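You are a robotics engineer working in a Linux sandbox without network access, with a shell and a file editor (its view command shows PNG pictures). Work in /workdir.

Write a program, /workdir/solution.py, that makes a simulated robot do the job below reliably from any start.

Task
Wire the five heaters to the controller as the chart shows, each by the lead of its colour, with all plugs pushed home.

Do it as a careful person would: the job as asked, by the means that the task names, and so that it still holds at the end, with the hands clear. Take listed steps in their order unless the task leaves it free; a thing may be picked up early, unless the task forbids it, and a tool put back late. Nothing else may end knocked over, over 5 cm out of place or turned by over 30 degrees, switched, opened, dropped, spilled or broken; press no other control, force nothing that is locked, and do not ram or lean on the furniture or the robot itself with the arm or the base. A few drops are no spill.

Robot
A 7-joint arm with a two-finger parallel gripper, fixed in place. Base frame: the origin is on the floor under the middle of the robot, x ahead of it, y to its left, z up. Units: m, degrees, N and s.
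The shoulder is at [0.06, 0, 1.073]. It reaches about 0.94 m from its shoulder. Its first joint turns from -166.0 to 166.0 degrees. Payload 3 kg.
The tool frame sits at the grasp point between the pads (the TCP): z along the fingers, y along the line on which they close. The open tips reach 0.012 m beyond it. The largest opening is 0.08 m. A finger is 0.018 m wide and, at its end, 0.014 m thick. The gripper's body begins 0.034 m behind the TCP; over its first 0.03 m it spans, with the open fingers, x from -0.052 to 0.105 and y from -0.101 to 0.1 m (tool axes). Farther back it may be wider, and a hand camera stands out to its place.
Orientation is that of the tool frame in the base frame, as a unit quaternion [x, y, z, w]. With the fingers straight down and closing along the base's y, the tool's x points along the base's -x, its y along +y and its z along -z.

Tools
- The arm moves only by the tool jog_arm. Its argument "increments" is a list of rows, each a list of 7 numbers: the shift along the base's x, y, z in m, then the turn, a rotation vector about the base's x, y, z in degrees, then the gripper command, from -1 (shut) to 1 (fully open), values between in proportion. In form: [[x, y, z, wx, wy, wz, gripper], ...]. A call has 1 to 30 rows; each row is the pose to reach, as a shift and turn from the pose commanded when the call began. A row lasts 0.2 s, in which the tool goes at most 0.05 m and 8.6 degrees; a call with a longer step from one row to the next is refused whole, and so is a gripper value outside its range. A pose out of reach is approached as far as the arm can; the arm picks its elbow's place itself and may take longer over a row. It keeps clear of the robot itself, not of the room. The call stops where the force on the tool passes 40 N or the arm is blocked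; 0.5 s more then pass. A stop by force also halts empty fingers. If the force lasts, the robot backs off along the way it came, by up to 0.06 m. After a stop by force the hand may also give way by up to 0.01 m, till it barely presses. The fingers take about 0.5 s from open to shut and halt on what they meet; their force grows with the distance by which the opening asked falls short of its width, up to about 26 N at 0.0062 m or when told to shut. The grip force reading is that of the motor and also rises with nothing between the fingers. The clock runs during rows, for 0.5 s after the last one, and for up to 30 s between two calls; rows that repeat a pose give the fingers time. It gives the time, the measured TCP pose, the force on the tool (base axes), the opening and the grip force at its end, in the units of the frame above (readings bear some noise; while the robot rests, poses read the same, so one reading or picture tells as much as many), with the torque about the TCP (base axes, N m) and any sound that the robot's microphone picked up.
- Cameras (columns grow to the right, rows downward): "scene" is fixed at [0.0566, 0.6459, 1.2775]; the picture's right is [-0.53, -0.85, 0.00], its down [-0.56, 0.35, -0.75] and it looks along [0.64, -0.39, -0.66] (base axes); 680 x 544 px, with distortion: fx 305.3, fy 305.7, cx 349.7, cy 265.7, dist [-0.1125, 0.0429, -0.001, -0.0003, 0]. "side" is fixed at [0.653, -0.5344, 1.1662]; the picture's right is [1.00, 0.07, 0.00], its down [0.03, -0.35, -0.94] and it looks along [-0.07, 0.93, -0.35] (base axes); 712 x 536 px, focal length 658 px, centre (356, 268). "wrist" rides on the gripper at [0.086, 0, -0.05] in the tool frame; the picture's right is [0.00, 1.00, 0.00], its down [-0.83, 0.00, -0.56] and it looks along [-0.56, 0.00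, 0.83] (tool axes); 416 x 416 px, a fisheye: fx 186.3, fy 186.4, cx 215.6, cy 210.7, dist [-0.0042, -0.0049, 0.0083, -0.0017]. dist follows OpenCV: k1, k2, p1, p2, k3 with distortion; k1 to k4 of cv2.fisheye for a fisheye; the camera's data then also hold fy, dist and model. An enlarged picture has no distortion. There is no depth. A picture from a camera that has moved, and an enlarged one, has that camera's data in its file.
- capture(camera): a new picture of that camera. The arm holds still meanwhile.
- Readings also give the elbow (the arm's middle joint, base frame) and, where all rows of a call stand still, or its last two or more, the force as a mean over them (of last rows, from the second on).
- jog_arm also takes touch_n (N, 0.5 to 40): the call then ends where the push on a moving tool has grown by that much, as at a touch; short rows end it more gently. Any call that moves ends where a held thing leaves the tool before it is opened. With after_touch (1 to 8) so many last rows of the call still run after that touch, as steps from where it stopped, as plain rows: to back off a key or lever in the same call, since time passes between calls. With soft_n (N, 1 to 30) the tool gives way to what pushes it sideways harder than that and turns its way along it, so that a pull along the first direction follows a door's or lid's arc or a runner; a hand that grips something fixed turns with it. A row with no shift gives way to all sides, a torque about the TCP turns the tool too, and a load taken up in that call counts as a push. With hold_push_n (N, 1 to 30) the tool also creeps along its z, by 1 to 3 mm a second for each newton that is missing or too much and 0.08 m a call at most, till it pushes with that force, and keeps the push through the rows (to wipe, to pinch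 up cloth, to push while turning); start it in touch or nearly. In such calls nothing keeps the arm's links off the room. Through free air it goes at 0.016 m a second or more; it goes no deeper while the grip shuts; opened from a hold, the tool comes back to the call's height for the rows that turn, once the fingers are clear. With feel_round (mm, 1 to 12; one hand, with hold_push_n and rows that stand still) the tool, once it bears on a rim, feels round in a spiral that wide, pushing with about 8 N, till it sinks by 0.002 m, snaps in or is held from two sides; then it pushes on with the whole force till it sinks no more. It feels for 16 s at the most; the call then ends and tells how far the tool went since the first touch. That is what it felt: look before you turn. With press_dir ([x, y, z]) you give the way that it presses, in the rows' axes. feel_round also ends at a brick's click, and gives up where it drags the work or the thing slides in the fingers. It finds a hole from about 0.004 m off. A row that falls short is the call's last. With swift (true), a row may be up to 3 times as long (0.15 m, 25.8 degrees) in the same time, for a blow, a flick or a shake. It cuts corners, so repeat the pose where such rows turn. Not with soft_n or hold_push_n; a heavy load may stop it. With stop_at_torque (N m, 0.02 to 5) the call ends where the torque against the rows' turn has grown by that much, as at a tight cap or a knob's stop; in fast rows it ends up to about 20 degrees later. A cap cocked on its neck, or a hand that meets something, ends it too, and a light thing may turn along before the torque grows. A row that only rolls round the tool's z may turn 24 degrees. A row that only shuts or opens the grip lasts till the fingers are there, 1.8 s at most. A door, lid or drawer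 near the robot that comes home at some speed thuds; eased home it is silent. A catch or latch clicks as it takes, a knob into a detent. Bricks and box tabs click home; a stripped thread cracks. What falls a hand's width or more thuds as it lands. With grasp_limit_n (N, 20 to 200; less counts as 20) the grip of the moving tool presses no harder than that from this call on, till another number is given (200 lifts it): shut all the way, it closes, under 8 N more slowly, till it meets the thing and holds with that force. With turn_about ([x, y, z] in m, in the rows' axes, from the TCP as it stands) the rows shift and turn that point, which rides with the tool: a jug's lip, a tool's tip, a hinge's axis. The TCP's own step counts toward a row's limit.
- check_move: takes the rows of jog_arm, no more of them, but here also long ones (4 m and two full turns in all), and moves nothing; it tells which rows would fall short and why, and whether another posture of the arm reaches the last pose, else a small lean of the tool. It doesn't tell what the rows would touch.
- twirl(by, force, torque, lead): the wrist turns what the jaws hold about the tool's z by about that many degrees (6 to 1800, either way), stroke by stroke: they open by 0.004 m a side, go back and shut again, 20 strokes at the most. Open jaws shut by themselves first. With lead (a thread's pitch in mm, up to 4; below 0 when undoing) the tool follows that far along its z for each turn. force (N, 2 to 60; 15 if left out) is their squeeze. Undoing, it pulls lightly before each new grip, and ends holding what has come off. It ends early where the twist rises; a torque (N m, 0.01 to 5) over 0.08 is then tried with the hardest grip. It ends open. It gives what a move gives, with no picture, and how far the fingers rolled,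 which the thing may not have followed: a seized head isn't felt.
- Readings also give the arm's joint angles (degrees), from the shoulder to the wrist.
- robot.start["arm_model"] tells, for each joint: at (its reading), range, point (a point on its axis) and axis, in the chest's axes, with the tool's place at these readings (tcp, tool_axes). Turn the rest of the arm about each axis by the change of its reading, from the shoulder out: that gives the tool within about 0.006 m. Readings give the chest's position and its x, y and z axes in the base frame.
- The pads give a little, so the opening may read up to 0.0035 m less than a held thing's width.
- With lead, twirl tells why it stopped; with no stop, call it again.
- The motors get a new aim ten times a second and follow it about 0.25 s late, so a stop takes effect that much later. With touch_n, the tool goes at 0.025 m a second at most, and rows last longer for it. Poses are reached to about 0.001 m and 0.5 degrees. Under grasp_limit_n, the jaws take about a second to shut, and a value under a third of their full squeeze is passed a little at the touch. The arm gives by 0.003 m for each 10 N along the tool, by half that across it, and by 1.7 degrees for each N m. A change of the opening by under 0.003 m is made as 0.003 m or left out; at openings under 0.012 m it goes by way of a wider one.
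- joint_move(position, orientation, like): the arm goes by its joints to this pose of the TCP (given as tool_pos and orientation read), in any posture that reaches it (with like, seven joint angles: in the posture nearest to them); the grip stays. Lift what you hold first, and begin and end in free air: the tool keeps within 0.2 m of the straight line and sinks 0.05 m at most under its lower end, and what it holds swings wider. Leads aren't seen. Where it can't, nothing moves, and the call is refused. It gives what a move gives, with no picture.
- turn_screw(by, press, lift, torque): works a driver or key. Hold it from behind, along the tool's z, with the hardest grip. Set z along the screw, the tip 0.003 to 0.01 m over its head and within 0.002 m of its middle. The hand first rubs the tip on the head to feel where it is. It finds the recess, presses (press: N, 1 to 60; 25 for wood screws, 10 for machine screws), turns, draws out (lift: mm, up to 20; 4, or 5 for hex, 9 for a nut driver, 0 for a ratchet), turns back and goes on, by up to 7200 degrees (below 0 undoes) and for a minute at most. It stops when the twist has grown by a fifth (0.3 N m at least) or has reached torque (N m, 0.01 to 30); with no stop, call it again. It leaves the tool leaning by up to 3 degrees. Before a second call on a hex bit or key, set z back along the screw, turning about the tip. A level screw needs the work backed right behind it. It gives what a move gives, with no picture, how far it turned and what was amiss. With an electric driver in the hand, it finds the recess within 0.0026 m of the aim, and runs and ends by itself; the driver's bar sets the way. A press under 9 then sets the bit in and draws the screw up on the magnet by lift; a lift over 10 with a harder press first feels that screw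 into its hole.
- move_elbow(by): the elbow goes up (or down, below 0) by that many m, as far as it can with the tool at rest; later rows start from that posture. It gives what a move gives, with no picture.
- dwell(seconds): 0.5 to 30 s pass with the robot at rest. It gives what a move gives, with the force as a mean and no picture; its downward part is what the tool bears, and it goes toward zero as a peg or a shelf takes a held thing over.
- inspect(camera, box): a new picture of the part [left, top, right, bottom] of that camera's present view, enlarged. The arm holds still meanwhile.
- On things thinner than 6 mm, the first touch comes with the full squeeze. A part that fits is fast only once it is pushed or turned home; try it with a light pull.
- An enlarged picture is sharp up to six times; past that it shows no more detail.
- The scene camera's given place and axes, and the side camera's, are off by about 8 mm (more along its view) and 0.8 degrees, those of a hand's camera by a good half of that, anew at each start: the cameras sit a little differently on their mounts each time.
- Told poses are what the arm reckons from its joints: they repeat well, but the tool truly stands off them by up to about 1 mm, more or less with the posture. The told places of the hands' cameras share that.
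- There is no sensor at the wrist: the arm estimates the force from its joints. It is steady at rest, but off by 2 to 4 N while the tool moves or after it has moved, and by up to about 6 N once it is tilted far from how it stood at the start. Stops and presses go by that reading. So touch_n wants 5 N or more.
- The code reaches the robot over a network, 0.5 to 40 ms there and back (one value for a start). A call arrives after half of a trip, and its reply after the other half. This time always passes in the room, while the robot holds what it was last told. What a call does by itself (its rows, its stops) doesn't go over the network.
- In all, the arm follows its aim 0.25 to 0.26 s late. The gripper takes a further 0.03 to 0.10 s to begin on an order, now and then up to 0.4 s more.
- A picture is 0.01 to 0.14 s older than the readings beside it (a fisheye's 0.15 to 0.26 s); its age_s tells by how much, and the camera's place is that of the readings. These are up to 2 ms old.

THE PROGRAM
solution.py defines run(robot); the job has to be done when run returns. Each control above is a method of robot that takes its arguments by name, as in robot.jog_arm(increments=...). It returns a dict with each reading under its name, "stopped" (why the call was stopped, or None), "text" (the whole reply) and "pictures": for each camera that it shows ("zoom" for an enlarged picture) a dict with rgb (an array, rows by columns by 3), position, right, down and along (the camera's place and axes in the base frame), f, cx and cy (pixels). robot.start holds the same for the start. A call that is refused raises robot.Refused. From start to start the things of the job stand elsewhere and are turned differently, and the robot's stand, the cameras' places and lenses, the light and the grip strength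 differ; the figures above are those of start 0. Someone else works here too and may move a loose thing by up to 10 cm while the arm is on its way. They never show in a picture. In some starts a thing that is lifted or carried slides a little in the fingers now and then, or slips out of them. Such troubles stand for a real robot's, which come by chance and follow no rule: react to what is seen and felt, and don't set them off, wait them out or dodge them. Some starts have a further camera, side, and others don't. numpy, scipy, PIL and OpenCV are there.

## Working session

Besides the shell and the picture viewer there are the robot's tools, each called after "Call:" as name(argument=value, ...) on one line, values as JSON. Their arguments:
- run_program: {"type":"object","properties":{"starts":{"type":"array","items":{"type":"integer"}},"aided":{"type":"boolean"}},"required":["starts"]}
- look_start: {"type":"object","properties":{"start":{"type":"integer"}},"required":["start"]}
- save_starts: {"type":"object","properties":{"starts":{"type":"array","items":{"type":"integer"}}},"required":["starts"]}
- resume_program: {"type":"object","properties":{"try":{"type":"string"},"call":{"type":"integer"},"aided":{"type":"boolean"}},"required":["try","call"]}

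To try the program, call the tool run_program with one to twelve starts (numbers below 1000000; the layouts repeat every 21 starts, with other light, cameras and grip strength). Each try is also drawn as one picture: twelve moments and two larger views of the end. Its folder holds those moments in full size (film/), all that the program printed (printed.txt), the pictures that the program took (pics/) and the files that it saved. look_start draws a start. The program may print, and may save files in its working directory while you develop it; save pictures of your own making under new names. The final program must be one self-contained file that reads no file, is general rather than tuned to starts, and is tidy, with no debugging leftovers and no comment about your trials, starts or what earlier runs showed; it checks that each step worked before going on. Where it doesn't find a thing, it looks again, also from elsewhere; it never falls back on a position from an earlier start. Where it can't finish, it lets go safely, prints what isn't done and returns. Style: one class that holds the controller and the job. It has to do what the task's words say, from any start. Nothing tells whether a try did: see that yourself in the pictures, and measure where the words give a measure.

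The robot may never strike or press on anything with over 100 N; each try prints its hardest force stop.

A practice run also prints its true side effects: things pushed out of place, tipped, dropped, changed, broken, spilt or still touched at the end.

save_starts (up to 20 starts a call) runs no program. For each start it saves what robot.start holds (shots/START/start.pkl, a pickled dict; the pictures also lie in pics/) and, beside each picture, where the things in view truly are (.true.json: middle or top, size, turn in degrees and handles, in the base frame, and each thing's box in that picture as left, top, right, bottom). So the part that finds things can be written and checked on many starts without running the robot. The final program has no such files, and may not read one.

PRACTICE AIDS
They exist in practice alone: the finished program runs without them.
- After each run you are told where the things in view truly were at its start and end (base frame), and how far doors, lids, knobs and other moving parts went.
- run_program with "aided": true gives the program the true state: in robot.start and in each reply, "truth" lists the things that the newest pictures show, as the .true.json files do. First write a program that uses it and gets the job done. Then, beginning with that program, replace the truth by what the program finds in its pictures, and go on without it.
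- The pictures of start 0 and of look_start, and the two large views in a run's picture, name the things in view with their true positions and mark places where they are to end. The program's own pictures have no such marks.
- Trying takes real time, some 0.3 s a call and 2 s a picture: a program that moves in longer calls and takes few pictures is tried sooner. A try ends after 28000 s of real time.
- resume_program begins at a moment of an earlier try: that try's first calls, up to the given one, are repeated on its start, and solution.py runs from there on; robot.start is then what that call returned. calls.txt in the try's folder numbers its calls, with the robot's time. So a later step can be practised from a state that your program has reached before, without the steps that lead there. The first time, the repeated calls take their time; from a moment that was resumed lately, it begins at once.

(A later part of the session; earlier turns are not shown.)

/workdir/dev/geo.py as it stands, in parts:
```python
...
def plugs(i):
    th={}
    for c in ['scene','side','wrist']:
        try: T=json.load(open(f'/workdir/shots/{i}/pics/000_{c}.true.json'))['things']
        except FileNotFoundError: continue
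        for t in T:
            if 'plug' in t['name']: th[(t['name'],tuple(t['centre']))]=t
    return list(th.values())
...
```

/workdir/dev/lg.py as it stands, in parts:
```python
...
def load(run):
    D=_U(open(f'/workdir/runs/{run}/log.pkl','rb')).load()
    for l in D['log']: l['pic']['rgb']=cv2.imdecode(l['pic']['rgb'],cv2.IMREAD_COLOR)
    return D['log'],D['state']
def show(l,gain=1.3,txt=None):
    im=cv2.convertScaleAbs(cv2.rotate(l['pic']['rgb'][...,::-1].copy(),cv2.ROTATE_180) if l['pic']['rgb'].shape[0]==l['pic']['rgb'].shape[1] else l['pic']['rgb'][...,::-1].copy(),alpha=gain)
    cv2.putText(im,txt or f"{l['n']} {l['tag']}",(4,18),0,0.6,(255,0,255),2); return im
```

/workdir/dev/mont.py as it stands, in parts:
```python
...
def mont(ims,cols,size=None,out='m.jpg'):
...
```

View /workdir/m.jpg

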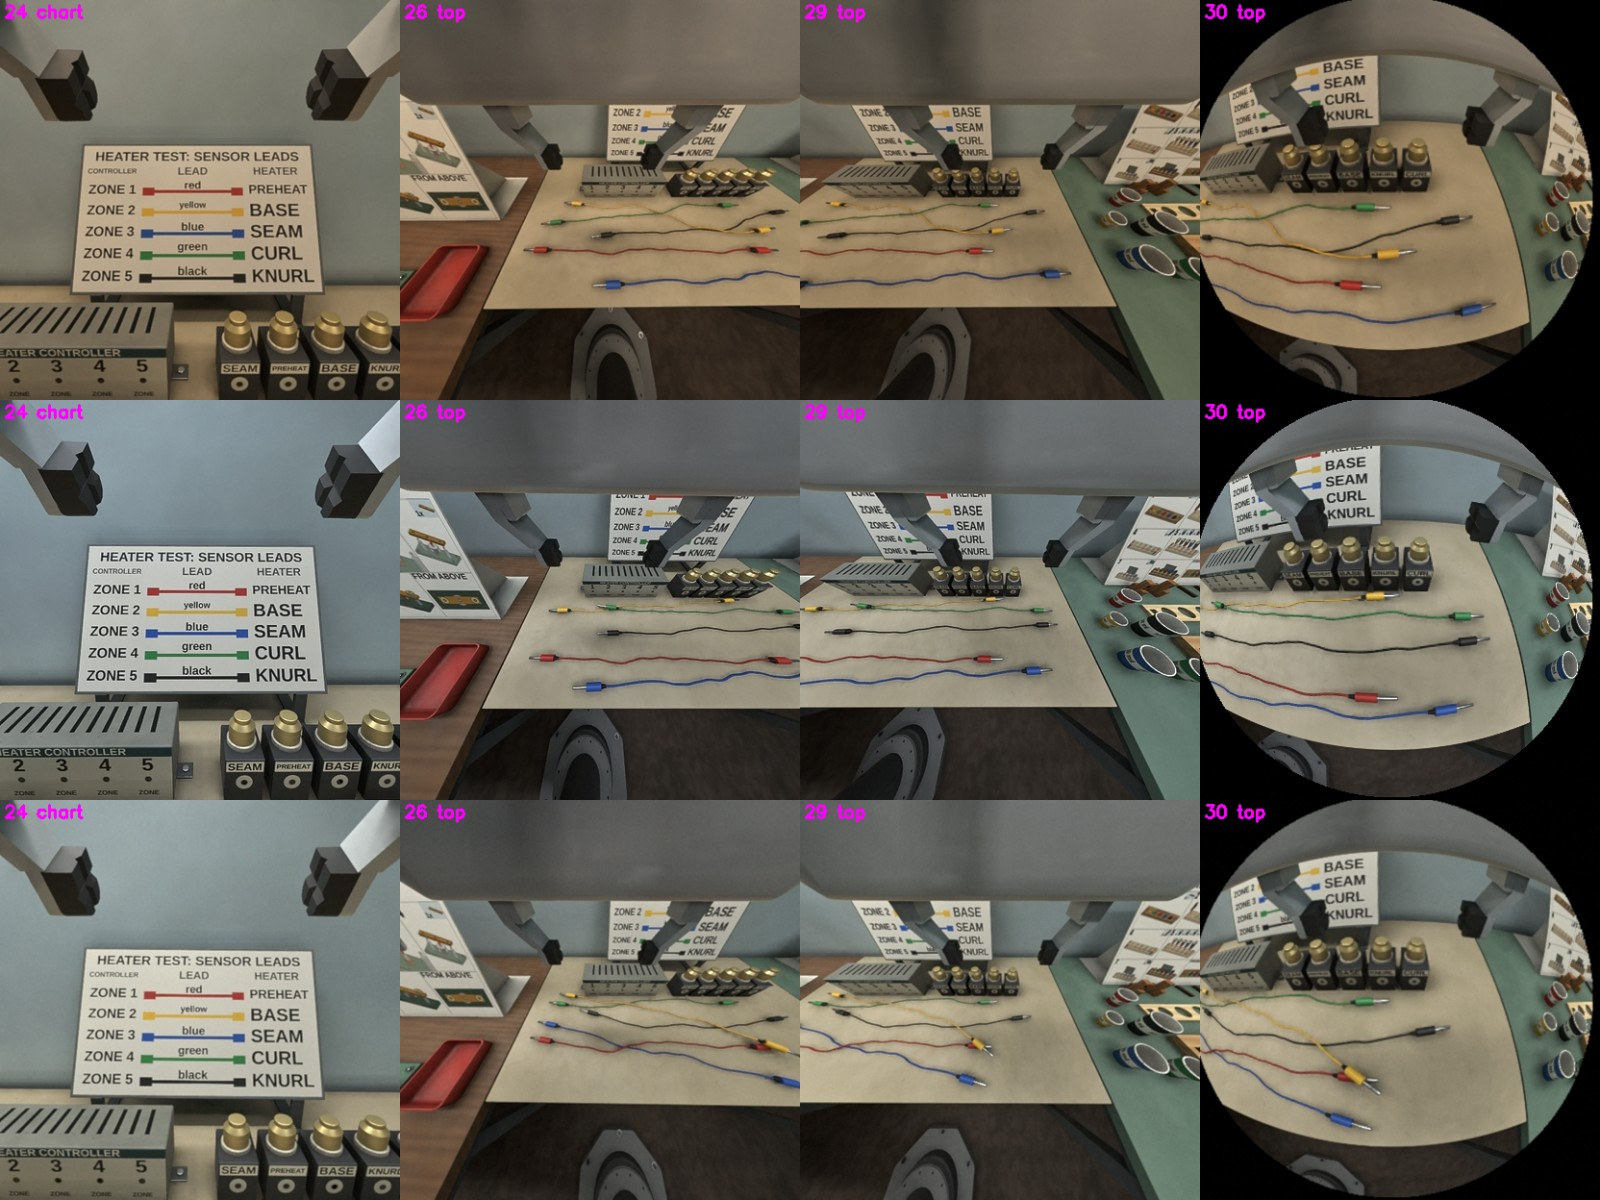

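```bash
cd /workdir; ls; ls dev; cat dev/p1_head.py
```

```text
dev
m.jpg
m2.jpg
m_scene_0.jpg
m_scene_10.jpg
m_side_0.jpg
m_side_10.jpg
m_wrist_0.jpg
m_wrist_10.jpg
pics
runs
shots
solution.py
start0
ba1.py
base.py
cal0.pkl
debug.py
e1.py
e2.py
geo.py
kin.py
lg.py
mont.py
p1_head.py
p2_arm.py
s1.py
x1.py
"""Wire five heaters to a controller with patch leads, as a chart shows."""
import itertools
from types import SimpleNamespace as Record

import cv2
import numpy as np
from scipy.optimize import least_squares, linear_sum_assignment
from scipy.spatial.transform import Rotation

UP = np.array([0.0, 0.0, 1.0])
COLOURS = ("red", "yellow", "green", "blue", "black")
USUAL_BENCH_HEIGHT = 0.73   # only aims the first look; the height is measured afterwards

# The hand camera's place and axes (right, down, along) in the tool frame.
LENS = np.array([0.086, 0.0, -0.05])
LENS_AXES = np.array([[0.0, 1.0, 0.0], [-0.8266, 0.0, -0.5628], [-0.5628, 0.0, 0.8266]])

# A plug: barrel, metal pin ahead of it, black sleeve behind it. Lengths in m.
BARREL_R, BARREL_L = 0.0075, 0.032
PIN_R, PIN_L = 0.00275, 0.030
SLEEVE_L = 0.010
HOLE_R, RING_R = 0.0035, 0.0097


class Trouble(Exception):
    """A step did not work."""


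# ---------------------------------------------------------------- geometry

def unit(v):
    v = np.asarray(v, float)
    return v / np.linalg.norm(v, axis=-1, keepdims=True)


def level(v):
    """The horizontal unit vector that v points along."""
    return unit([v[0], v[1], 0.0])


def turned(v, degrees, axis=UP):
    return Rotation.from_rotvec(np.asarray(axis) * degrees, degrees=True).apply(v)


def angle_between(a, b):
    """The turn about the vertical from a to b, in degrees."""
    return np.degrees(np.arctan2(a[0] * b[1] - a[1] * b[0], a[0] * b[0] + a[1] * b[1]))


def hand_axes(heading, lean):
    """Tool axes with the camera looking along heading and the fingers leaning that way."""
    ahead = level(heading)
    c, s = np.cos(np.radians(lean)), np.sin(np.radians(lean))
    x, z = -c * ahead - s * UP, s * ahead - c * UP
    return np.column_stack([x, np.cross(z, x), z])


def grid(origin, ex, ey, xs, ys):
    """Points of a plane as an array of rows (ys) by columns (xs) by 3."""
    return origin + np.asarray(xs)[None, :, None] * ex + np.asarray(ys)[:, None, None] * ey


def span(half, step):
    n = int(round(half / step))
    return np.arange(-n, n + 1) * step


# ---------------------------------------------------------------- pictures

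def as_view(picture):
    return Record(rgb=picture["rgb"], place=np.array(picture["position"], float),
                  axes=np.array([picture[k] for k in ("right", "down", "along")], float),
                  f=np.array([picture["f"], picture.get("fy", picture["f"])]),
                  centre=np.array([picture["cx"], picture["cy"]]),
                  model=picture.get("model"), dist=picture.get("dist"))


def changed(record, **fields):
    return Record(**{**vars(record), **fields})


def remounted(view, mount):
    """A hand camera's view, with the shift and turn of its mount (camera axes) put right."""
    return changed(view, place=view.place + mount[:3] @ view.axes,
                   axes=Rotation.from_rotvec(mount[3:]).as_matrix() @ view.axes)


def project(view, points):
    local = (np.asarray(points) - view.place) @ view.axes.T
    xy, z = local[..., :2], local[..., 2:]
    if view.model == "fisheye":
        r = np.linalg.norm(xy, axis=-1, keepdims=True) + 1e-12
        t = np.arctan2(r, z)
        xy = xy * t * np.polyval([*view.dist[3::-1], 1.0], np.minimum(t * t, 1.6)) / r
    else:
        xy = xy / np.maximum(z, 1e-3)
        if view.model:
            r2 = np.minimum((xy * xy).sum(-1, keepdims=True), 2.5)
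            xy = xy * (1 + view.dist[0] * r2 + view.dist[1] * r2 * r2)
    return xy * view.f + view.centre


def rays(view, pixels):
    """Lines of sight of an enlarged (undistorted) picture."""
    xy = (np.asarray(pixels, float) - view.centre) / view.f
    return unit(np.concatenate([xy, np.ones_like(xy[..., :1])], -1) @ view.axes)


def on_plane(view, pixels, origin, normal):
    d = rays(view, pixels)
    return view.place + d * (((origin - view.place) @ normal) / (d @ normal))[..., None]


def triangulate(sightings):
    """The point nearest to the lines of sight of (view, pixel) pairs."""
    across = [np.eye(3) - np.outer(rays(v, px), rays(v, px)) for v, px in sightings]
    return np.linalg.solve(sum(across), sum(a @ v.place for a, (v, _) in zip(across, sightings)))


def lookup(image, pixels):
    """Image values at pixels, an array of rows by columns by 2."""
    pixels = np.asarray(pixels, np.float32)
    return cv2.remap(image, pixels[..., 0], pixels[..., 1], cv2.INTER_LINEAR,
                     borderMode=cv2.BORDER_REPLICATE)


def inside(view, pixels):
    size = np.array(view.rgb.shape[1::-1])
    seen = ((pixels >= 0) & (pixels <= size - 1)).all(-1)
    if view.model == "fisheye":
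        seen &= np.linalg.norm(pixels - view.centre, axis=-1) < 0.47 * size.min()
    return seen


def rectify(view, points):
    """The picture as it falls on a grid of points, and which of them it covers."""
    pixels = project(view, points)
    return lookup(view.rgb.astype(np.float32), pixels), inside(view, pixels)


def peaks(score, least, apart):
    """Local maxima of a score map as rows of (column, row, value), the best first."""
    top = cv2.dilate(score, np.ones((2 * apart + 1,) * 2, np.uint8))
    found = []
    for y, x in zip(*np.nonzero((score >= top) & (score > least))):
        if 0 < y < score.shape[0] - 1 and 0 < x < score.shape[1] - 1:
            shift = [0.5 * (a - c) / min(a - 2 * b + c, -1e-9)
                     for a, b, c in (score[y, x - 1:x + 2], score[y - 1:y + 2, x])]
            found.append((x + shift[0], y + shift[1], score[y, x]))
    return np.array(sorted(found, key=lambda p: -p[2])).reshape(-1, 3)


def correlate(image, pattern):
    """Normalised correlation with an odd-sized pattern, at the image's own size."""
    rows, columns = pattern.shape[0] // 2, pattern.shape[1] // 2
    padded = cv2.copyMakeBorder(image, rows, rows, columns, columns, cv2.BORDER_REPLICATE)
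    return cv2.matchTemplate(padded, pattern.astype(np.float32), cv2.TM_CCOEFF_NORMED)


# ---------------------------------------------------------------- finding the bench and sockets

def find_strands(view):
    """Long, thin red, green or blue lines on a light ground: (length, middle, direction)."""
    step = 0.003
    points = grid(USUAL_BENCH_HEIGHT * UP, *np.eye(3)[:2], span(1.1, step), span(1.1, step))
    image, seen = rectify(view, points)
    if not seen.any():
        return []
    ground = cv2.medianBlur(image.astype(np.uint8), 15).astype(np.float32)
    tint = np.log(cv2.GaussianBlur(image, (0, 0), 0.8) + 8) - np.log(ground + 8)
    light = seen & (ground.mean(2) > 0.5 * np.percentile(image.mean(2)[seen], 97))
    strands = []
    for own, others in ((0, [1, 2]), (1, [0]), (2, [0])):
        mask = (light & (tint[..., own] > tint[..., others].max(2) + 0.07)
                & (tint[..., own] > tint.max(2) - 0.01) & (tint[..., others].mean(2) < -0.1))
        count, labels, stats, _ = cv2.connectedComponentsWithStats(
            cv2.dilate(mask.astype(np.uint8), np.ones((3, 3), np.uint8)))
        for k in range(1, count):
            length = np.hypot(*stats[k, 2:4]) * step
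            if 0.38 < length < 0.8 and stats[k, 4] * step ** 2 / length < 0.03:
                line = points[labels == k]
                way = np.linalg.svd(line - line.mean(0), full_matrices=False)[2][0]
                strands.append((length, line.mean(0), way))
    return strands


def socket_pattern(step, ringed):
    """A socket face-on: a dark hole in a light plate, or in a light ring on black."""
    r = np.hypot(*np.meshgrid(*[span(0.012 if ringed else 0.007, step)] * 2))
    light = np.clip((r - HOLE_R) / step + 0.5, 0, 1)
    if ringed:
        light *= np.clip((RING_R - r) / step + 0.5, 0, 1)
    return cv2.GaussianBlur(light.astype(np.float32), (0, 0), 0.0004 / step + 0.3)


def find_socket_row(view, near, inward, ringed):
    """Pixels of five evenly spaced sockets, left to right, on a face about at near."""
    step, right = 0.0008, np.cross(inward, UP)
    points = grid(near, right, UP, span(0.45, step), span(0.13, step))
    image, seen = rectify(view, points)
    grey = image.mean(2)
    rings, holes = (np.max([correlate(grey, socket_pattern(step / scale, kind))
                            for scale in (0.7, 0.85, 1.0, 1.2, 1.45)], 0) for kind in (True, False))
    score = rings if ringed else holes * (cv2.dilate(rings, np.ones((5, 5), np.uint8)) < 0.6)
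    spots = peaks((score * seen).astype(np.float32), 0.6, 8)[:40]
    if len(spots) < 5:
        return None
    pixels = project(view, lookup(points.astype(np.float32), spots[None, :, :2])[0])
    flat = on_plane(view, pixels, near, UP)
    best, best_score = None, 0.0
    for a, b in itertools.permutations(range(len(spots)), 2):
        row = flat[b] - flat[a]
        if 0.13 < row @ right < 0.32 and abs(row @ inward) < 0.45 * (row @ right):
            off = np.linalg.norm(flat[a] + np.linspace(0, 1, 5)[:, None, None] * row - flat, axis=2)
            members = off.argmin(1)
            if off.min(1).max() < 0.005 and spots[members, 2].sum() > best_score:
                best, best_score = pixels[members], spots[members, 2].sum()
    return best


def find_socket(view, near, inward, ringed, within):
    """The pixel of the socket that lies within that distance of near, or None."""
    step = 0.00025
    offsets = span(within + 0.012, step)
    points = grid(near, np.cross(inward, UP), UP, offsets, offsets)
    image, seen = rectify(view, points)
    close = np.linalg.norm(points - near, axis=2) < within + 0.001
    spots = peaks(correlate(image.mean(2), socket_pattern(step, ringed)), 0.72, 8)
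    for x, y, _ in spots:
        if (close & seen)[int(y), int(x)]:
            return project(view, near + (x - len(offsets) // 2) * step * np.cross(inward, UP)
                           + (y - len(offsets) // 2) * step * UP)
    return None


def fit_mount(sightings, points):
    """The hand camera's mounting error and the points, from (view, index, pixel) sightings."""
    def residuals(x):
        moved = points + x[6:].reshape(-1, 3)
        misses = [project(remounted(view, x[:6]), moved[k]) - pixel for view, k, pixel in sightings]
        return np.concatenate([*misses, 0.3 * x[:3] / 0.004, 0.3 * x[3:6] / 0.008])

    fit = least_squares(residuals, np.zeros(6 + points.size), x_scale=1e-3, loss="soft_l1", f_scale=0.7)
    return fit.x[:6], points + fit.x[6:].reshape(-1, 3), np.median(np.abs(fit.fun))
```

```bash
cd /workdir; cat dev/p2_arm.py; cat dev/debug.py; cat dev/x1.py; cat dev/lg.py dev/mont.py dev/geo.py dev/kin.py
```

```text
class Wiring:
    """The arm's controller and the wiring job."""

    def __init__(self, robot):
        self.robot = robot
        self.reading = robot.start
        self.grip = 1.0
        self.settled = True
        self.mount = np.zeros(6)
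        self.fisheye = as_view(robot.start["pictures"]["wrist"])

    # ------------------------------------------------------------ moving

    @property
    def tcp(self):
        return np.array(self.reading["tool_pos"], float)

    @property
    def axes(self):
        return Rotation.from_quat(self.reading["orientation"]).as_matrix()

    def jog(self, shift=(0, 0, 0), turn=(0, 0, 0), step=0.035, rest=0, **options):
        """Shift and turn the tool in even rows; tells why it stopped early, if it did."""
        change = np.concatenate([shift, turn]).astype(float)
        count = max(1, int(np.ceil(max(np.linalg.norm(shift) / step, np.linalg.norm(turn) / 7.5))))
        calls = -(-count // (30 - rest))
        count = -(-count // calls)
        rows = [[*map(float, change * k / count / calls), self.grip] for k in range(1, count + 1)]
        for _ in range(calls):
            self.reading = self.robot.jog_arm(increments=rows + rows[-1:] * rest, **options)
            if self.reading["stopped"]:
                break
        self.settled = rest >= 2
        return self.reading["stopped"]

    def move(self, place=None, axes=None, **options):
        shift = np.zeros(3) if place is None else place - self.tcp
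        turn = np.zeros(3) if axes is None else Rotation.from_matrix(axes @ self.axes.T).as_rotvec(degrees=True)
        return self.jog(shift, turn, **options)

    def set_gap(self, gap):
        self.grip = float(np.clip(gap / 0.04 - 1, -1, 1))
        self.jog(rest=2)

    # ------------------------------------------------------------ looking

    def enlarge(self, points):
        """An enlarged picture from the hand camera that takes in these points."""
        if not self.settled:
            self.reading, self.settled = self.robot.dwell(seconds=0.5), True
        lens = remounted(changed(self.fisheye, place=self.tcp + self.axes @ LENS,
                                 axes=LENS_AXES @ self.axes.T), self.mount)
        pixels = project(lens, np.reshape(points, (-1, 3)))
        size = self.fisheye.rgb.shape[0]
        half = np.clip(np.ptp(pixels, axis=0).max() / 2 + 2, 24, size / 3)
        middle = np.clip((pixels.min(0) + pixels.max(0)) / 2, half, size - half)
        box = [int(round(edge)) for edge in (*(middle - half), *(middle + half))]
        reply = self.robot.inspect(camera="wrist", box=box)
        return remounted(as_view(reply["pictures"]["zoom"]), self.mount)

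    def aim(self, target, heading, lean, distance):
        """Put the hand camera at that distance, with the target on its axis."""
        axes = hand_axes(heading, lean)
        self.move(target - axes @ (LENS + distance * LENS_AXES[2]), axes, rest=2)

    # ------------------------------------------------------------ surveying

    def find_leads_roughly(self):
        """The middle of the leads, and the way across them that points away from the robot."""
        strands = [s for name in ("scene", "wrist") for s in find_strands(as_view(self.robot.start["pictures"][name]))]
        first = level(self.tcp)
        for bearing in (0, 40, -40, 80, -80, None):
            groups = [[s for s in strands if abs(s[2] @ way) > 0.95] for _, _, way in strands]
            group = max(groups, key=lambda g: sum(s[0] for s in g), default=[])
            if len(group) >= 2:
                middle = np.median([s[1] for s in group], axis=0)
                across = [np.cross(UP, s[2]) for s in group]
                return middle, level(sum(a * np.sign(a @ middle) for a in across))
            if bearing is not None:
                heading = turned(first, bearing)
                self.move(0.5 * heading + max(self.tcp[2], 1.05) * UP, hand_axes(heading, 0), rest=2)
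                strands += find_strands(as_view(self.robot.capture(camera="wrist")["pictures"]["wrist"]))
        raise Trouble("the leads were not found")

    def find_rows_roughly(self, middle, inward):
        """The controller's and the heaters' sockets to about 1 cm, by triangulation."""
        right = np.cross(inward, UP)
        near = middle + 0.19 * inward + 0.03 * UP
        seen = {False: [], True: []}
        for aside, lean, distance in ((-0.07, 22, 0.36), (0.07, 22, 0.36), (-0.18, 25, 0.33), (0.18, 25, 0.33),
                                      (0.0, 15, 0.42), (-0.25, 18, 0.3), (0.25, 18, 0.3)):
            self.aim(near + aside * right, inward, lean, distance)
            for side in (-1, 1):
                if min(map(len, seen.values())) < 2:
                    view = self.enlarge(grid(near + 0.16 * side * right, right, UP, (-0.24, 0.24), (-0.05, 0.05)))
                    for ringed, rows in seen.items():
                        row = find_socket_row(view, near, inward, ringed)
                        if row is not None and all(np.linalg.norm(v.place - view.place) > 0.05 for v, _ in rows):
                            rows.append((view, row))
            if min(map(len, seen.values())) >= 2:
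                return [np.array([triangulate([(v, row[k]) for v, row in seen[ringed]]) for k in range(5)])
                        for ringed in (False, True)]
        raise Trouble("the sockets were not found")

    def measure_rows(self, rows):
        """Measure the sockets from several sides, which also tells how the camera is mounted."""
        sightings, fronts = [], []
        for ringed, row in enumerate(rows):
            inward = level(np.cross(UP, row[4] - row[0]))
            for swing, lean, distance in ((0, 25, 0.2), (32, 12, 0.24), (0, 0, 0.22), (-32, 30, 0.24)):
                self.aim(row[2], turned(inward, swing), lean, distance)
                view = self.enlarge(grid(row[2], unit(row[4] - row[0]), UP, (-0.135, 0.135), (-0.02, 0.04)))
                if (swing, lean) == (0, 25):
                    fronts.append(view)
                for k, socket in enumerate(row):
                    pixel = find_socket(view, socket, inward, ringed, 0.014)
                    if pixel is not None:
                        sightings.append((view, 5 * ringed + k, pixel))
        if min(sum(s[1] == k for s in sightings) for k in range(10)) < 2:
            raise Trouble("a socket could not be measured")
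        mount, sockets, miss = fit_mount(sightings, np.concatenate(rows))
        if miss > 1.0:
            raise Trouble("the views of the sockets do not agree")
        self.mount = mount
        self.dbg = (sightings, miss)
        return sockets.reshape(2, 5, 3), [remounted(view, mount) for view in fronts]

import pickle, time, traceback
np.set_printoptions(precision=4, suppress=True, linewidth=200)
class Spy:
    def __init__(s, robot):
        s.r=robot; s.start=robot.start; s.Refused=robot.Refused; s.n=0; s.log=[]; s.last=robot.start; s.tag=''; s.truth=None; s.verbose=True
    def __getattr__(s, name):
        def call(**kw):
            r=getattr(s.r,name)(**kw); s.n+=1
            if r.get('truth'): s.truth=r['truth']
            if 'tool_pos' in r: s.last=r
            for c,p in r.get('pictures',{}).items():
                p=dict(p); p['rgb']=cv2.imencode('.png',p['rgb'])[1]
                s.log.append(dict(n=s.n,tag=s.tag,pic=p,truth=r.get('truth'),box=kw.get('box'),**{k:s.last[k] for k in ('tool_pos','orientation','finger_gap','joint angles','clock')}))
            if name=='jog_arm' and s.verbose:
                o={k:v for k,v in kw.items() if k!='increments'}
                print(f"   #{s.n} t{r['clock']} d{(np.array(kw['increments'][-1][:3])*1000).round(1).tolist()} w{np.round(kw['increments'][-1][3:6]).astype(int).tolist()} {o or ''} p{r['tool_pos']} F{r['contact_force']} g{r['finger_gap']} q{np.round(r['joint angles']).astype(int).tolist()}", (r['stopped'] or '')[:90], {k:v for k,v in r.items() if 'sound' in k or 'heard' in k} or '')
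            return r
        return call
def run(robot):
    spy=Spy(robot); job=JOB(spy); t=time.time()
    try: experiment(job,spy)
    except Exception: print(traceback.format_exc())
    print('real',round(time.time()-t),'cpu',round(time.process_time()))
    pickle.dump(dict(log=spy.log,state={k:v for k,v in vars(job).items() if k not in('robot','reading','fisheye')}),open('log.pkl','wb'))
JOB=Wiring
def experiment(j,spy):
    spy.verbose=False
    mid,inw=j.find_leads_roughly(); print(mid,inw)
    rows=j.find_rows_roughly(mid,inw); print('n',spy.n)
    S,fr=j.measure_rows(rows); j.S=S
    print('mount',j.mount[:3]*1000,np.degrees(j.mount[3:]),'miss',j.dbg[1],len(j.dbg[0]),'rough err',np.abs(S-np.array(rows)).max())
    for r in S:
        e=level(r[4]-r[0]); print(r[2],angle_between([1,0,0],e),'sp',np.diff(r@e)*1000,'dev',(r-r.mean(0))@np.cross(UP,e)*1000,'z',r[:,2])
    c=S.mean((0,1)); right=level(S[1,4]-S[0,0]); inw=np.cross(UP,right)
    spy.tag='chart'
    t=c+0.19*inw+0.17*UP
    j.aim(t,inw,42,0.45); j.enlarge(grid(t,right,UP,(-.28,.28),(-.15,.15)))
    spy.tag='top'
    for s in (-1,1):
        t=c-0.15*inw+s*0.3*right-0.03*UP
        j.move(c-0.12*inw+s*0.24*right+0.2*UP,hand_axes(inw,0),rest=2)
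        j.enlarge(grid(t,right,inw,(-.2,.2),(-.17,.17)))
        spy.capture(camera='wrist')
import pickle,cv2,numpy as np,glob
from dev.mont import mont
np.set_printoptions(precision=4, suppress=True, linewidth=200)
class _U(pickle.Unpickler):
    def find_class(s,m,n):
        try: return super().find_class(m,n)
        except Exception: return type(n,(),{})
def load(run):
    D=_U(open(f'/workdir/runs/{run}/log.pkl','rb')).load()
    for l in D['log']: l['pic']['rgb']=cv2.imdecode(l['pic']['rgb'],cv2.IMREAD_COLOR)
    return D['log'],D['state']
def show(l,gain=1.3,txt=None):
    im=cv2.convertScaleAbs(cv2.rotate(l['pic']['rgb'][...,::-1].copy(),cv2.ROTATE_180) if l['pic']['rgb'].shape[0]==l['pic']['rgb'].shape[1] else l['pic']['rgb'][...,::-1].copy(),alpha=gain)
    cv2.putText(im,txt or f"{l['n']} {l['tag']}",(4,18),0,0.6,(255,0,255),2); return im
import sys,cv2,numpy as np
def mont(ims,cols,size=None,out='m.jpg'):
    ims=[cv2.imread(i) if isinstance(i,str) else i for i in ims]
    if size: ims=[cv2.resize(i,None,fx=size/max(i.shape[:2]),fy=size/max(i.shape[:2]),interpolation=cv2.INTER_AREA if size<max(i.shape[:2]) else cv2.INTER_CUBIC) for i in ims]
    H=max(i.shape[0] for i in ims);W=max(i.shape[1] for i in ims)
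    rows=(len(ims)+cols-1)//cols
    o=np.zeros((rows*H,cols*W,3),np.uint8)
    for k,i in enumerate(ims):
        if i.ndim==2: i=np.dstack([i]*3)
        o[k//cols*H:k//cols*H+i.shape[0],k%cols*W:k%cols*W+i.shape[1]]=i
    cv2.imwrite(out,o,[cv2.IMWRITE_JPEG_QUALITY,90] if out.endswith('jpg') else [])
if __name__=='__main__':
    mont(sys.argv[3:],int(sys.argv[1]),int(sys.argv[2]) or None,'/workdir/m.jpg')
import numpy as np, cv2, pickle
from scipy.spatial.transform import Rotation as Rot
np.set_printoptions(precision=4, suppress=True, linewidth=200)
def axes(p): return np.array([p['right'],p['down'],p['along']],float)
def project(p,X):
    X=np.asarray(X,float); c=(X-p['position'])@axes(p).T
    x,y,z=c[...,0],c[...,1],c[...,2]
    m=p.get('model'); fy=p.get('fy',p['f'])
    if m=='fisheye':
        r=np.hypot(x,y)+1e-12; t=np.arctan2(r,z); k=p['dist']; t2=t*t
        s=t*(1+t2*(k[0]+t2*(k[1]+t2*(k[2]+t2*k[3]))))/r; a,b=x*s,y*s
    else:
        a,b=x/z,y/z
        if m:
            k=p['dist']; r2=a*a+b*b; s=1+r2*(k[0]+r2*(k[1]+r2*k[4]))
            a,b=a*s+2*k[2]*a*b+k[3]*(r2+2*a*a), b*s+k[2]*(r2+2*b*b)+2*k[3]*a*b
    return np.stack([p['f']*a+p['cx'],fy*b+p['cy']],-1)
def ray(p,uv):
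    uv=np.asarray(uv,float)
    d=np.stack([(uv[...,0]-p['cx'])/p['f'],(uv[...,1]-p['cy'])/p.get('fy',p['f']),np.ones(uv.shape[:-1])],-1)
    return d@axes(p)
def hit(p,uv,o,n):
    d=ray(p,uv); t=((np.asarray(o)-p['position'])@n)/(d@n); return p['position']+d*t[...,None]
import json
def plugs(i):
    th={}
    for c in ['scene','side','wrist']:
        try: T=json.load(open(f'/workdir/shots/{i}/pics/000_{c}.true.json'))['things']
        except FileNotFoundError: continue
        for t in T:
            if 'plug' in t['name']: th[(t['name'],tuple(t['centre']))]=t
    return list(th.values())
def ortho(p,o,ex,ey,w,h,res):
    X,Y=np.meshgrid((np.arange(int(w/res))+.5)*res-w/2,(np.arange(int(h/res))+.5)*res-h/2)
    uv=project(p,o+X[...,None]*ex+Y[...,None]*ey).astype(np.float32)
    return cv2.remap(p['rgb'],uv[...,0],uv[...,1],cv2.INTER_CUBIC)
u0=np.array([1,-1,0])/2**.5; v0=np.array([1,1,0])/2**.5; up=np.array([0,0,1.])
import numpy as np, pickle
from scipy.spatial.transform import Rotation as Rot
def rod(a,t):
    K=np.array([[0,-a[2],a[1]],[a[2],0,-a[0]],[-a[1],a[0],0]]); return np.eye(3)+np.sin(t)*K+(1-np.cos(t))*K@K
class Kin:
    def __init__(s,start):
        m=start['arm_model']; s.q0=np.radians(m['at']); s.lim=np.radians(m['range'])
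        o=np.array(start['chest position']); s.pt=np.array(m['point'])+o; s.ax=np.array(m['axis']); s.ax/=np.linalg.norm(s.ax,axis=1)[:,None]
        s.tcp=np.array(m['tcp'])+o; s.R0=Rot.from_quat(start['orientation']).as_matrix()
    def fk(s,q):
        R=np.eye(3); t=np.zeros(3); A=[];P=[]
        for i in range(7):
            A.append(R@s.ax[i]); P.append(R@s.pt[i]+t)
            Q=rod(s.ax[i],q[i]-s.q0[i]); t=t+R@(s.pt[i]-Q@s.pt[i]); R=R@Q
        p=R@s.tcp+t; A=np.array(A);P=np.array(P)
        return p,R@s.R0,np.vstack([np.cross(A,p-P).T,A.T]),P
    def ik(s,p,R,q,it=100,centre=0.3):
        q=np.array(q,float); mid=s.lim.mean(1); half=(s.lim[:,1]-s.lim[:,0])/2
        for k in range(it):
            pp,RR,J,_=s.fk(q)
            e=np.r_[p-pp,Rot.from_matrix(R@RR.T).as_rotvec()]
            Ji=J.T@np.linalg.inv(J@J.T+1e-4*np.eye(6))
            x=(q-mid)/half
            g=-centre*x**5 if k<it-15 else 0*x
            d=Ji@e+(np.eye(7)-Ji@J)@g
            d*=min(1,0.3/np.abs(d).max())
            q=np.clip(q+d,s.lim[:,0],s.lim[:,1])
        pp,RR,J,P=s.fk(q)
        e=np.r_[p-pp,Rot.from_matrix(R@RR.T).as_rotvec()]
        return q,np.linalg.norm(e[:3])+0.1*np.linalg.norm(e[3:]),np.degrees(np.minimum(q-s.lim[:,0],s.lim[:,1]-q).min()),P
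```

View /workdir/start0/pics/000_scene.png

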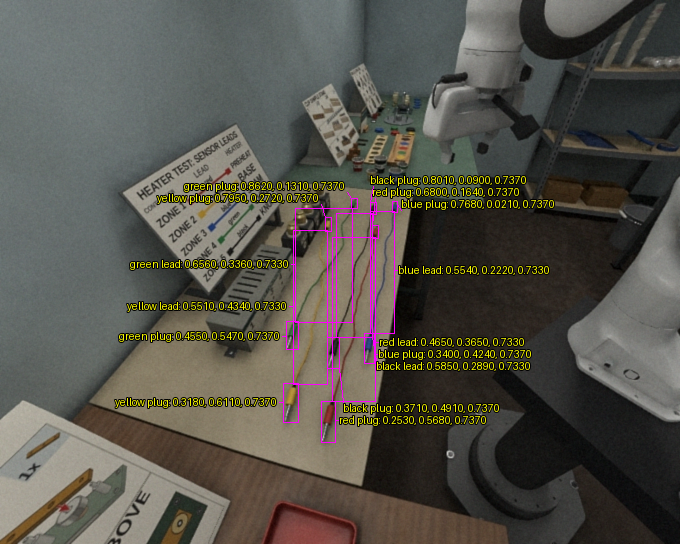

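```bash
cd /workdir; cat dev/e2.py | head -80; cat dev/base.py | head -80; ls runs; cat runs/005_start0/printed.txt; python -c "
from dev.geo import *
for i in [0]:
    for t in plugs(i): print(t)
"
```

```text
def run(robot):
    a=Arm(robot); c=np.array([0.564,0.332,0.7295])
    for du,dv,z in ((-0.157,0.145,0.033),(0.172,0.139,0.028)):
        t=c+du*U0+dv*V0+z*UP
        for yaw,pitch,dist in ((0,25,0.22),(35,10,0.24),(-35,30,0.24),(0,0,0.24)):
            look(a,t,rz(V0,yaw),pitch,dist)
            zoom(a,[t+s*U0*0.125+UP*h for s in(-1,1) for h in (-.02,.04)],'sock')
    t=c+0.33*V0+0.19*UP
    look(a,t,V0,45,0.42); a.cap(tag='chart')
    zoom(a,[t+s*U0*0.2+UP*h for s in(-1,1) for h in (-.13,.13)],'chart')
    # option A pick
    P=np.array([0.253,0.568,0.7295]); d=rz([1,0,0],136)
    R=frame(-d,-23); T=P-0.006*d
    a.move(T+0.2*UP,R,g=0)
    a.move(T+0.06*UP); a.cap(tag='pre')
    a.move(T+0.03*UP)
    r=a.move(T+0.005*UP,step=0.003,touch_n=6)
    print(r['text'])
    a.move(a.p+0.002*UP)
    a.move(g=-1,hold=3); a.cap(tag='held')
    a.move(a.p+0.06*UP); a.cap(tag='held'); a.cap(box=[175,235,255,315],tag='heldz')
    print(truth(a,'red'))
    T2=c-0.255*U0+0.07*V0
    a.move(T2+0.07*UP,frame(-V0,-23)); a.cap(tag='held'); a.cap(box=[175,235,255,315],tag='heldz')
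    print(truth(a,'red'))
    T2=c-0.33*U0+0.03*V0
    a.move(T2+0.07*UP); a.move(T2+0.017*UP,step=0.01); a.move(g=0,hold=3); a.move(T2+0.12*UP); a.cap()
    print(truth(a,'red'))
    # option B pick of the blue left plug
    P=np.array([0.34,0.424,0.7295]); d=rz([1,0,0],138)
    R=frame(d,35); T=P-0.006*d
    r=robot.joint_move(position=list(T+0.15*UP),orientation=list(Rot.from_matrix(R).as_quat()),like=[50,35,5,120,65,35,35]); print(r['text'])
    a.last=r; a.p,a.R=T+0.15*UP,R
    a.move(T+0.06*UP); a.cap(tag='pre')
    a.move(T+0.03*UP)
    r=a.move(T+0.005*UP,step=0.003,touch_n=6)
    a.move(a.p+0.002*UP)
    a.move(g=-1,hold=3); a.cap(tag='held')
    a.move(a.p+0.08*UP); a.cap(tag='held'); a.cap(box=[145,170,285,310],tag='heldz')
    print(truth(a,'blue'))
    T2=c-0.157*U0+0.07*V0
    a.move(T2+0.07*UP,frame(V0,35)); a.move(T2+0.041*UP); a.cap(tag='held'); a.cap(box=[145,130,285,310],tag='heldz')
    print(truth(a,'blue'))
    a.save()
import numpy as np, cv2, pickle, time
from scipy.spatial.transform import Rotation as Rot
np.set_printoptions(precision=4, suppress=True, linewidth=200)
def unit(v):
    v=np.asarray(v,float); return v/np.linalg.norm(v)
def frame(xdir, pitch=0.0):
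    """tool x along horizontal xdir, z down, then pitched: + raises tool x"""
    x=unit([xdir[0],xdir[1],0]); z=np.array([0,0,-1.]); y=np.cross(z,x)
    c,s=np.cos(np.radians(pitch)),np.sin(np.radians(pitch))
    return np.column_stack([c*x-s*z, y, s*x+c*z])
class Arm:
    def __init__(s,robot):
        s.r=robot; s.last=robot.start; s.g=1.0
        s.p=np.array(s.last['tool_pos']); s.R=Rot.from_quat(s.last['orientation']).as_matrix()
        s.log=[]
    def meas(s): return np.array(s.last['tool_pos']), Rot.from_quat(s.last['orientation']).as_matrix()
    def move(s,p=None,R=None,g=None,step=0.04,turn=8,hold=0,show=True,**kw):
        p=s.p if p is None else np.asarray(p,float); R=s.R if R is None else R
        if g is not None: s.g=g
        while True:
            d=p-s.p; w=Rot.from_matrix(R@s.R.T).as_rotvec(degrees=True)
            n=max(1,int(np.ceil(max(np.linalg.norm(d)/step,np.linalg.norm(w)/turn))))
            m=min(n,30-hold)
            rows=[[*(d*k/n),*(w*k/n),s.g] for k in range(1,m+1)]
            rows+=[rows[-1]]*hold
            t=time.time()
            s.last=s.r.jog_arm(increments=[[float(a) for a in r] for r in rows],**kw)
            s.p=s.p+d*m/n; s.R=Rot.from_rotvec(w*m/n,degrees=True).as_matrix()@s.R
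            mp,mR=s.meas()
            if show: print('move',len(rows),'t',s.last['clock'],'err',(mp-s.p)*1000,Rot.from_matrix(mR@s.R.T).as_rotvec(degrees=True).round(1),'F',s.last['contact_force'],'gap',s.last['finger_gap'],s.last['gripper_force'],'q',s.last['joint angles'],s.last['stopped'],list(s.last.get('pictures',{})))
            if s.last['stopped']:
                print(s.last['text'])
                s.p,s.R=mp,mR
                return s.last
            if m==n: return s.last
    def cap(s,cam='wrist',box=None,tag=''):
        r=s.r.capture(camera=cam) if box is None else s.r.inspect(camera=cam,box=[int(b) for b in box])
        pic=list(r['pictures'].values())[0]
        s.log.append((tag,pic,{**{k:v for k,v in s.last.items() if k not in('pictures','scene','wrist','side','zoom')},'truth':r.get('truth'),'cmd':(s.p,s.R)}))
        return pic
    def save(s):
        pickle.dump(s.log,open('log.pkl','wb'))
UP=np.array([0,0,1.]); U0=unit([1,-1,0]); V0=unit([1,1,0])
CAM=np.array([0.086,0,-0.05]); CAX=np.array([[0,1,0],[-0.8267,0,-0.5627],[-0.5627,0,0.8267]])
def fishpx(cp,ax,X):
    c=(np.asarray(X)-cp)@ax.T; r=np.hypot(c[...,0],c[...,1])+1e-9; t=np.arctan2(r,c[...,2])/r*186.3
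    return np.stack([215.6+c[...,0]*t,210.7+c[...,1]*t],-1)
def zoom(a,pts,tag='',pad=4):
    p,R=a.meas(); uv=fishpx(p+R@CAM,CAX@R.T,np.array(pts))
    lo,hi=uv.min(0)-pad,uv.max(0)+pad
    return a.cap(box=np.clip([*lo,*hi],0,416),tag=tag)
def look(a,target,heading,pitch,dist):
    R=frame(-np.asarray(heading),-pitch); along=R@CAX[2]
    a.move(np.asarray(target)-along*dist-R@CAM,R)
def rz(v,deg): return Rot.from_euler('z',deg,degrees=True).apply(v)
def truth(a,name):
    return [t for t in a.r.capture(camera='side')['truth'] if name in t['name']]
002_start0
004_start0
005_start0
005_start14
005_start16
005_start18
005_start4
005_start8
[0.557  0.3484 0.73  ] [0.7037 0.7105 0.    ]
n 6
mount [-0.5987  1.0998 -2.1385] [ 0.2039 -0.7037 -0.0209] miss 0.16040592241377918 40 rough err 0.00794546494472248
[0.5542 0.5448 0.7655] -45.083279850381096 sp [49.3915 49.2495 49.1543 49.1001] dev [ 0.0548 -0.0113 -0.0378 -0.0606  0.0548] z [0.7653 0.7654 0.7655 0.7657 0.7657]
[0.7881 0.311  0.7591] -44.95718115716341 sp [57.2754 57.1603 57.0741 56.9986] dev [ 0.0537  0.0081 -0.0537 -0.0619  0.0537] z [0.7589 0.759  0.7591 0.7592 0.7591]
real 35 cpu 3
{'name': 'red plug', 'centre': [0.253, 0.568, 0.737], 'size': [0.015, 0.015, 0.072], 'yaw': -134.0, 'tilt': 90, 'foot_top_z': [0.729, 0.746], 'box': [348, 87, 378, 119]}
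{'name': 'red plug', 'centre': [0.68, 0.164, 0.737], 'size': [0.015, 0.015, 0.072], 'yaw': 47.0, 'tilt': 90, 'foot_top_z': [0.729, 0.746], 'box': [196, 231, 213, 244]}
{'name': 'yellow plug', 'centre': [0.318, 0.611, 0.737], 'size': [0.015, 0.015, 0.072], 'yaw': -128.0, 'tilt': 90, 'foot_top_z': [0.729, 0.746], 'box': [357, 115, 382, 144]}
{'name': 'yellow plug', 'centre': [0.795, 0.272, 0.737], 'size': [0.015, 0.015, 0.072], 'yaw': 52.0, 'tilt': 90, 'foot_top_z': [0.729, 0.746], 'box': [230, 256, 245, 267]}
{'name': 'blue plug', 'centre': [0.34, 0.424, 0.737], 'size': [0.015, 0.015, 0.072], 'yaw': 48.0, 'tilt': 90, 'foot_top_z': [0.73, 0.745], 'box': [299, 110, 329, 138]}
{'name': 'blue plug', 'centre': [0.768, 0.021, 0.737], 'size': [0.015, 0.015, 0.072], 'yaw': 49.0, 'tilt': 90, 'foot_top_z': [0.73, 0.745], 'box': [156, 249, 170, 261]}
{'name': 'green plug', 'centre': [0.455, 0.547, 0.737], 'size': [0.015, 0.015, 0.072], 'yaw': 51.0, 'tilt': 90, 'foot_top_z': [0.729, 0.746], 'box': [332, 160, 353, 183]}
{'name': 'green plug', 'centre': [0.862, 0.131, 0.737], 'size': [0.015, 0.015, 0.072], 'yaw': -136.0, 'tilt': 90, 'foot_top_z': [0.729, 0.746], 'box': [190, 268, 204, 277]}
{'name': 'black plug', 'centre': [0.371, 0.491, 0.737], 'size': [0.015, 0.015, 0.072], 'yaw': -134.0, 'tilt': 90, 'foot_top_z': [0.729, 0.746], 'box': [321, 127, 347, 153]}
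{'name': 'black plug', 'centre': [0.801, 0.09, 0.737], 'size': [0.015, 0.015, 0.072], 'yaw': 47.0, 'tilt': 90, 'foot_top_z': [0.729, 0.746], 'box': [177, 257, 192, 267]}
```

```bash
cd /workdir; python -c "
from dev.lg import *
ims=[]
for r in ['005_start0','005_start14','005_start16']:
    log,st=load(r)
    ims+=[show(l) for l in log if l['tag'] in('chart','top')][:5]
mont(ims,5,320,'m.jpg')
"
```

```text
(no output)
```

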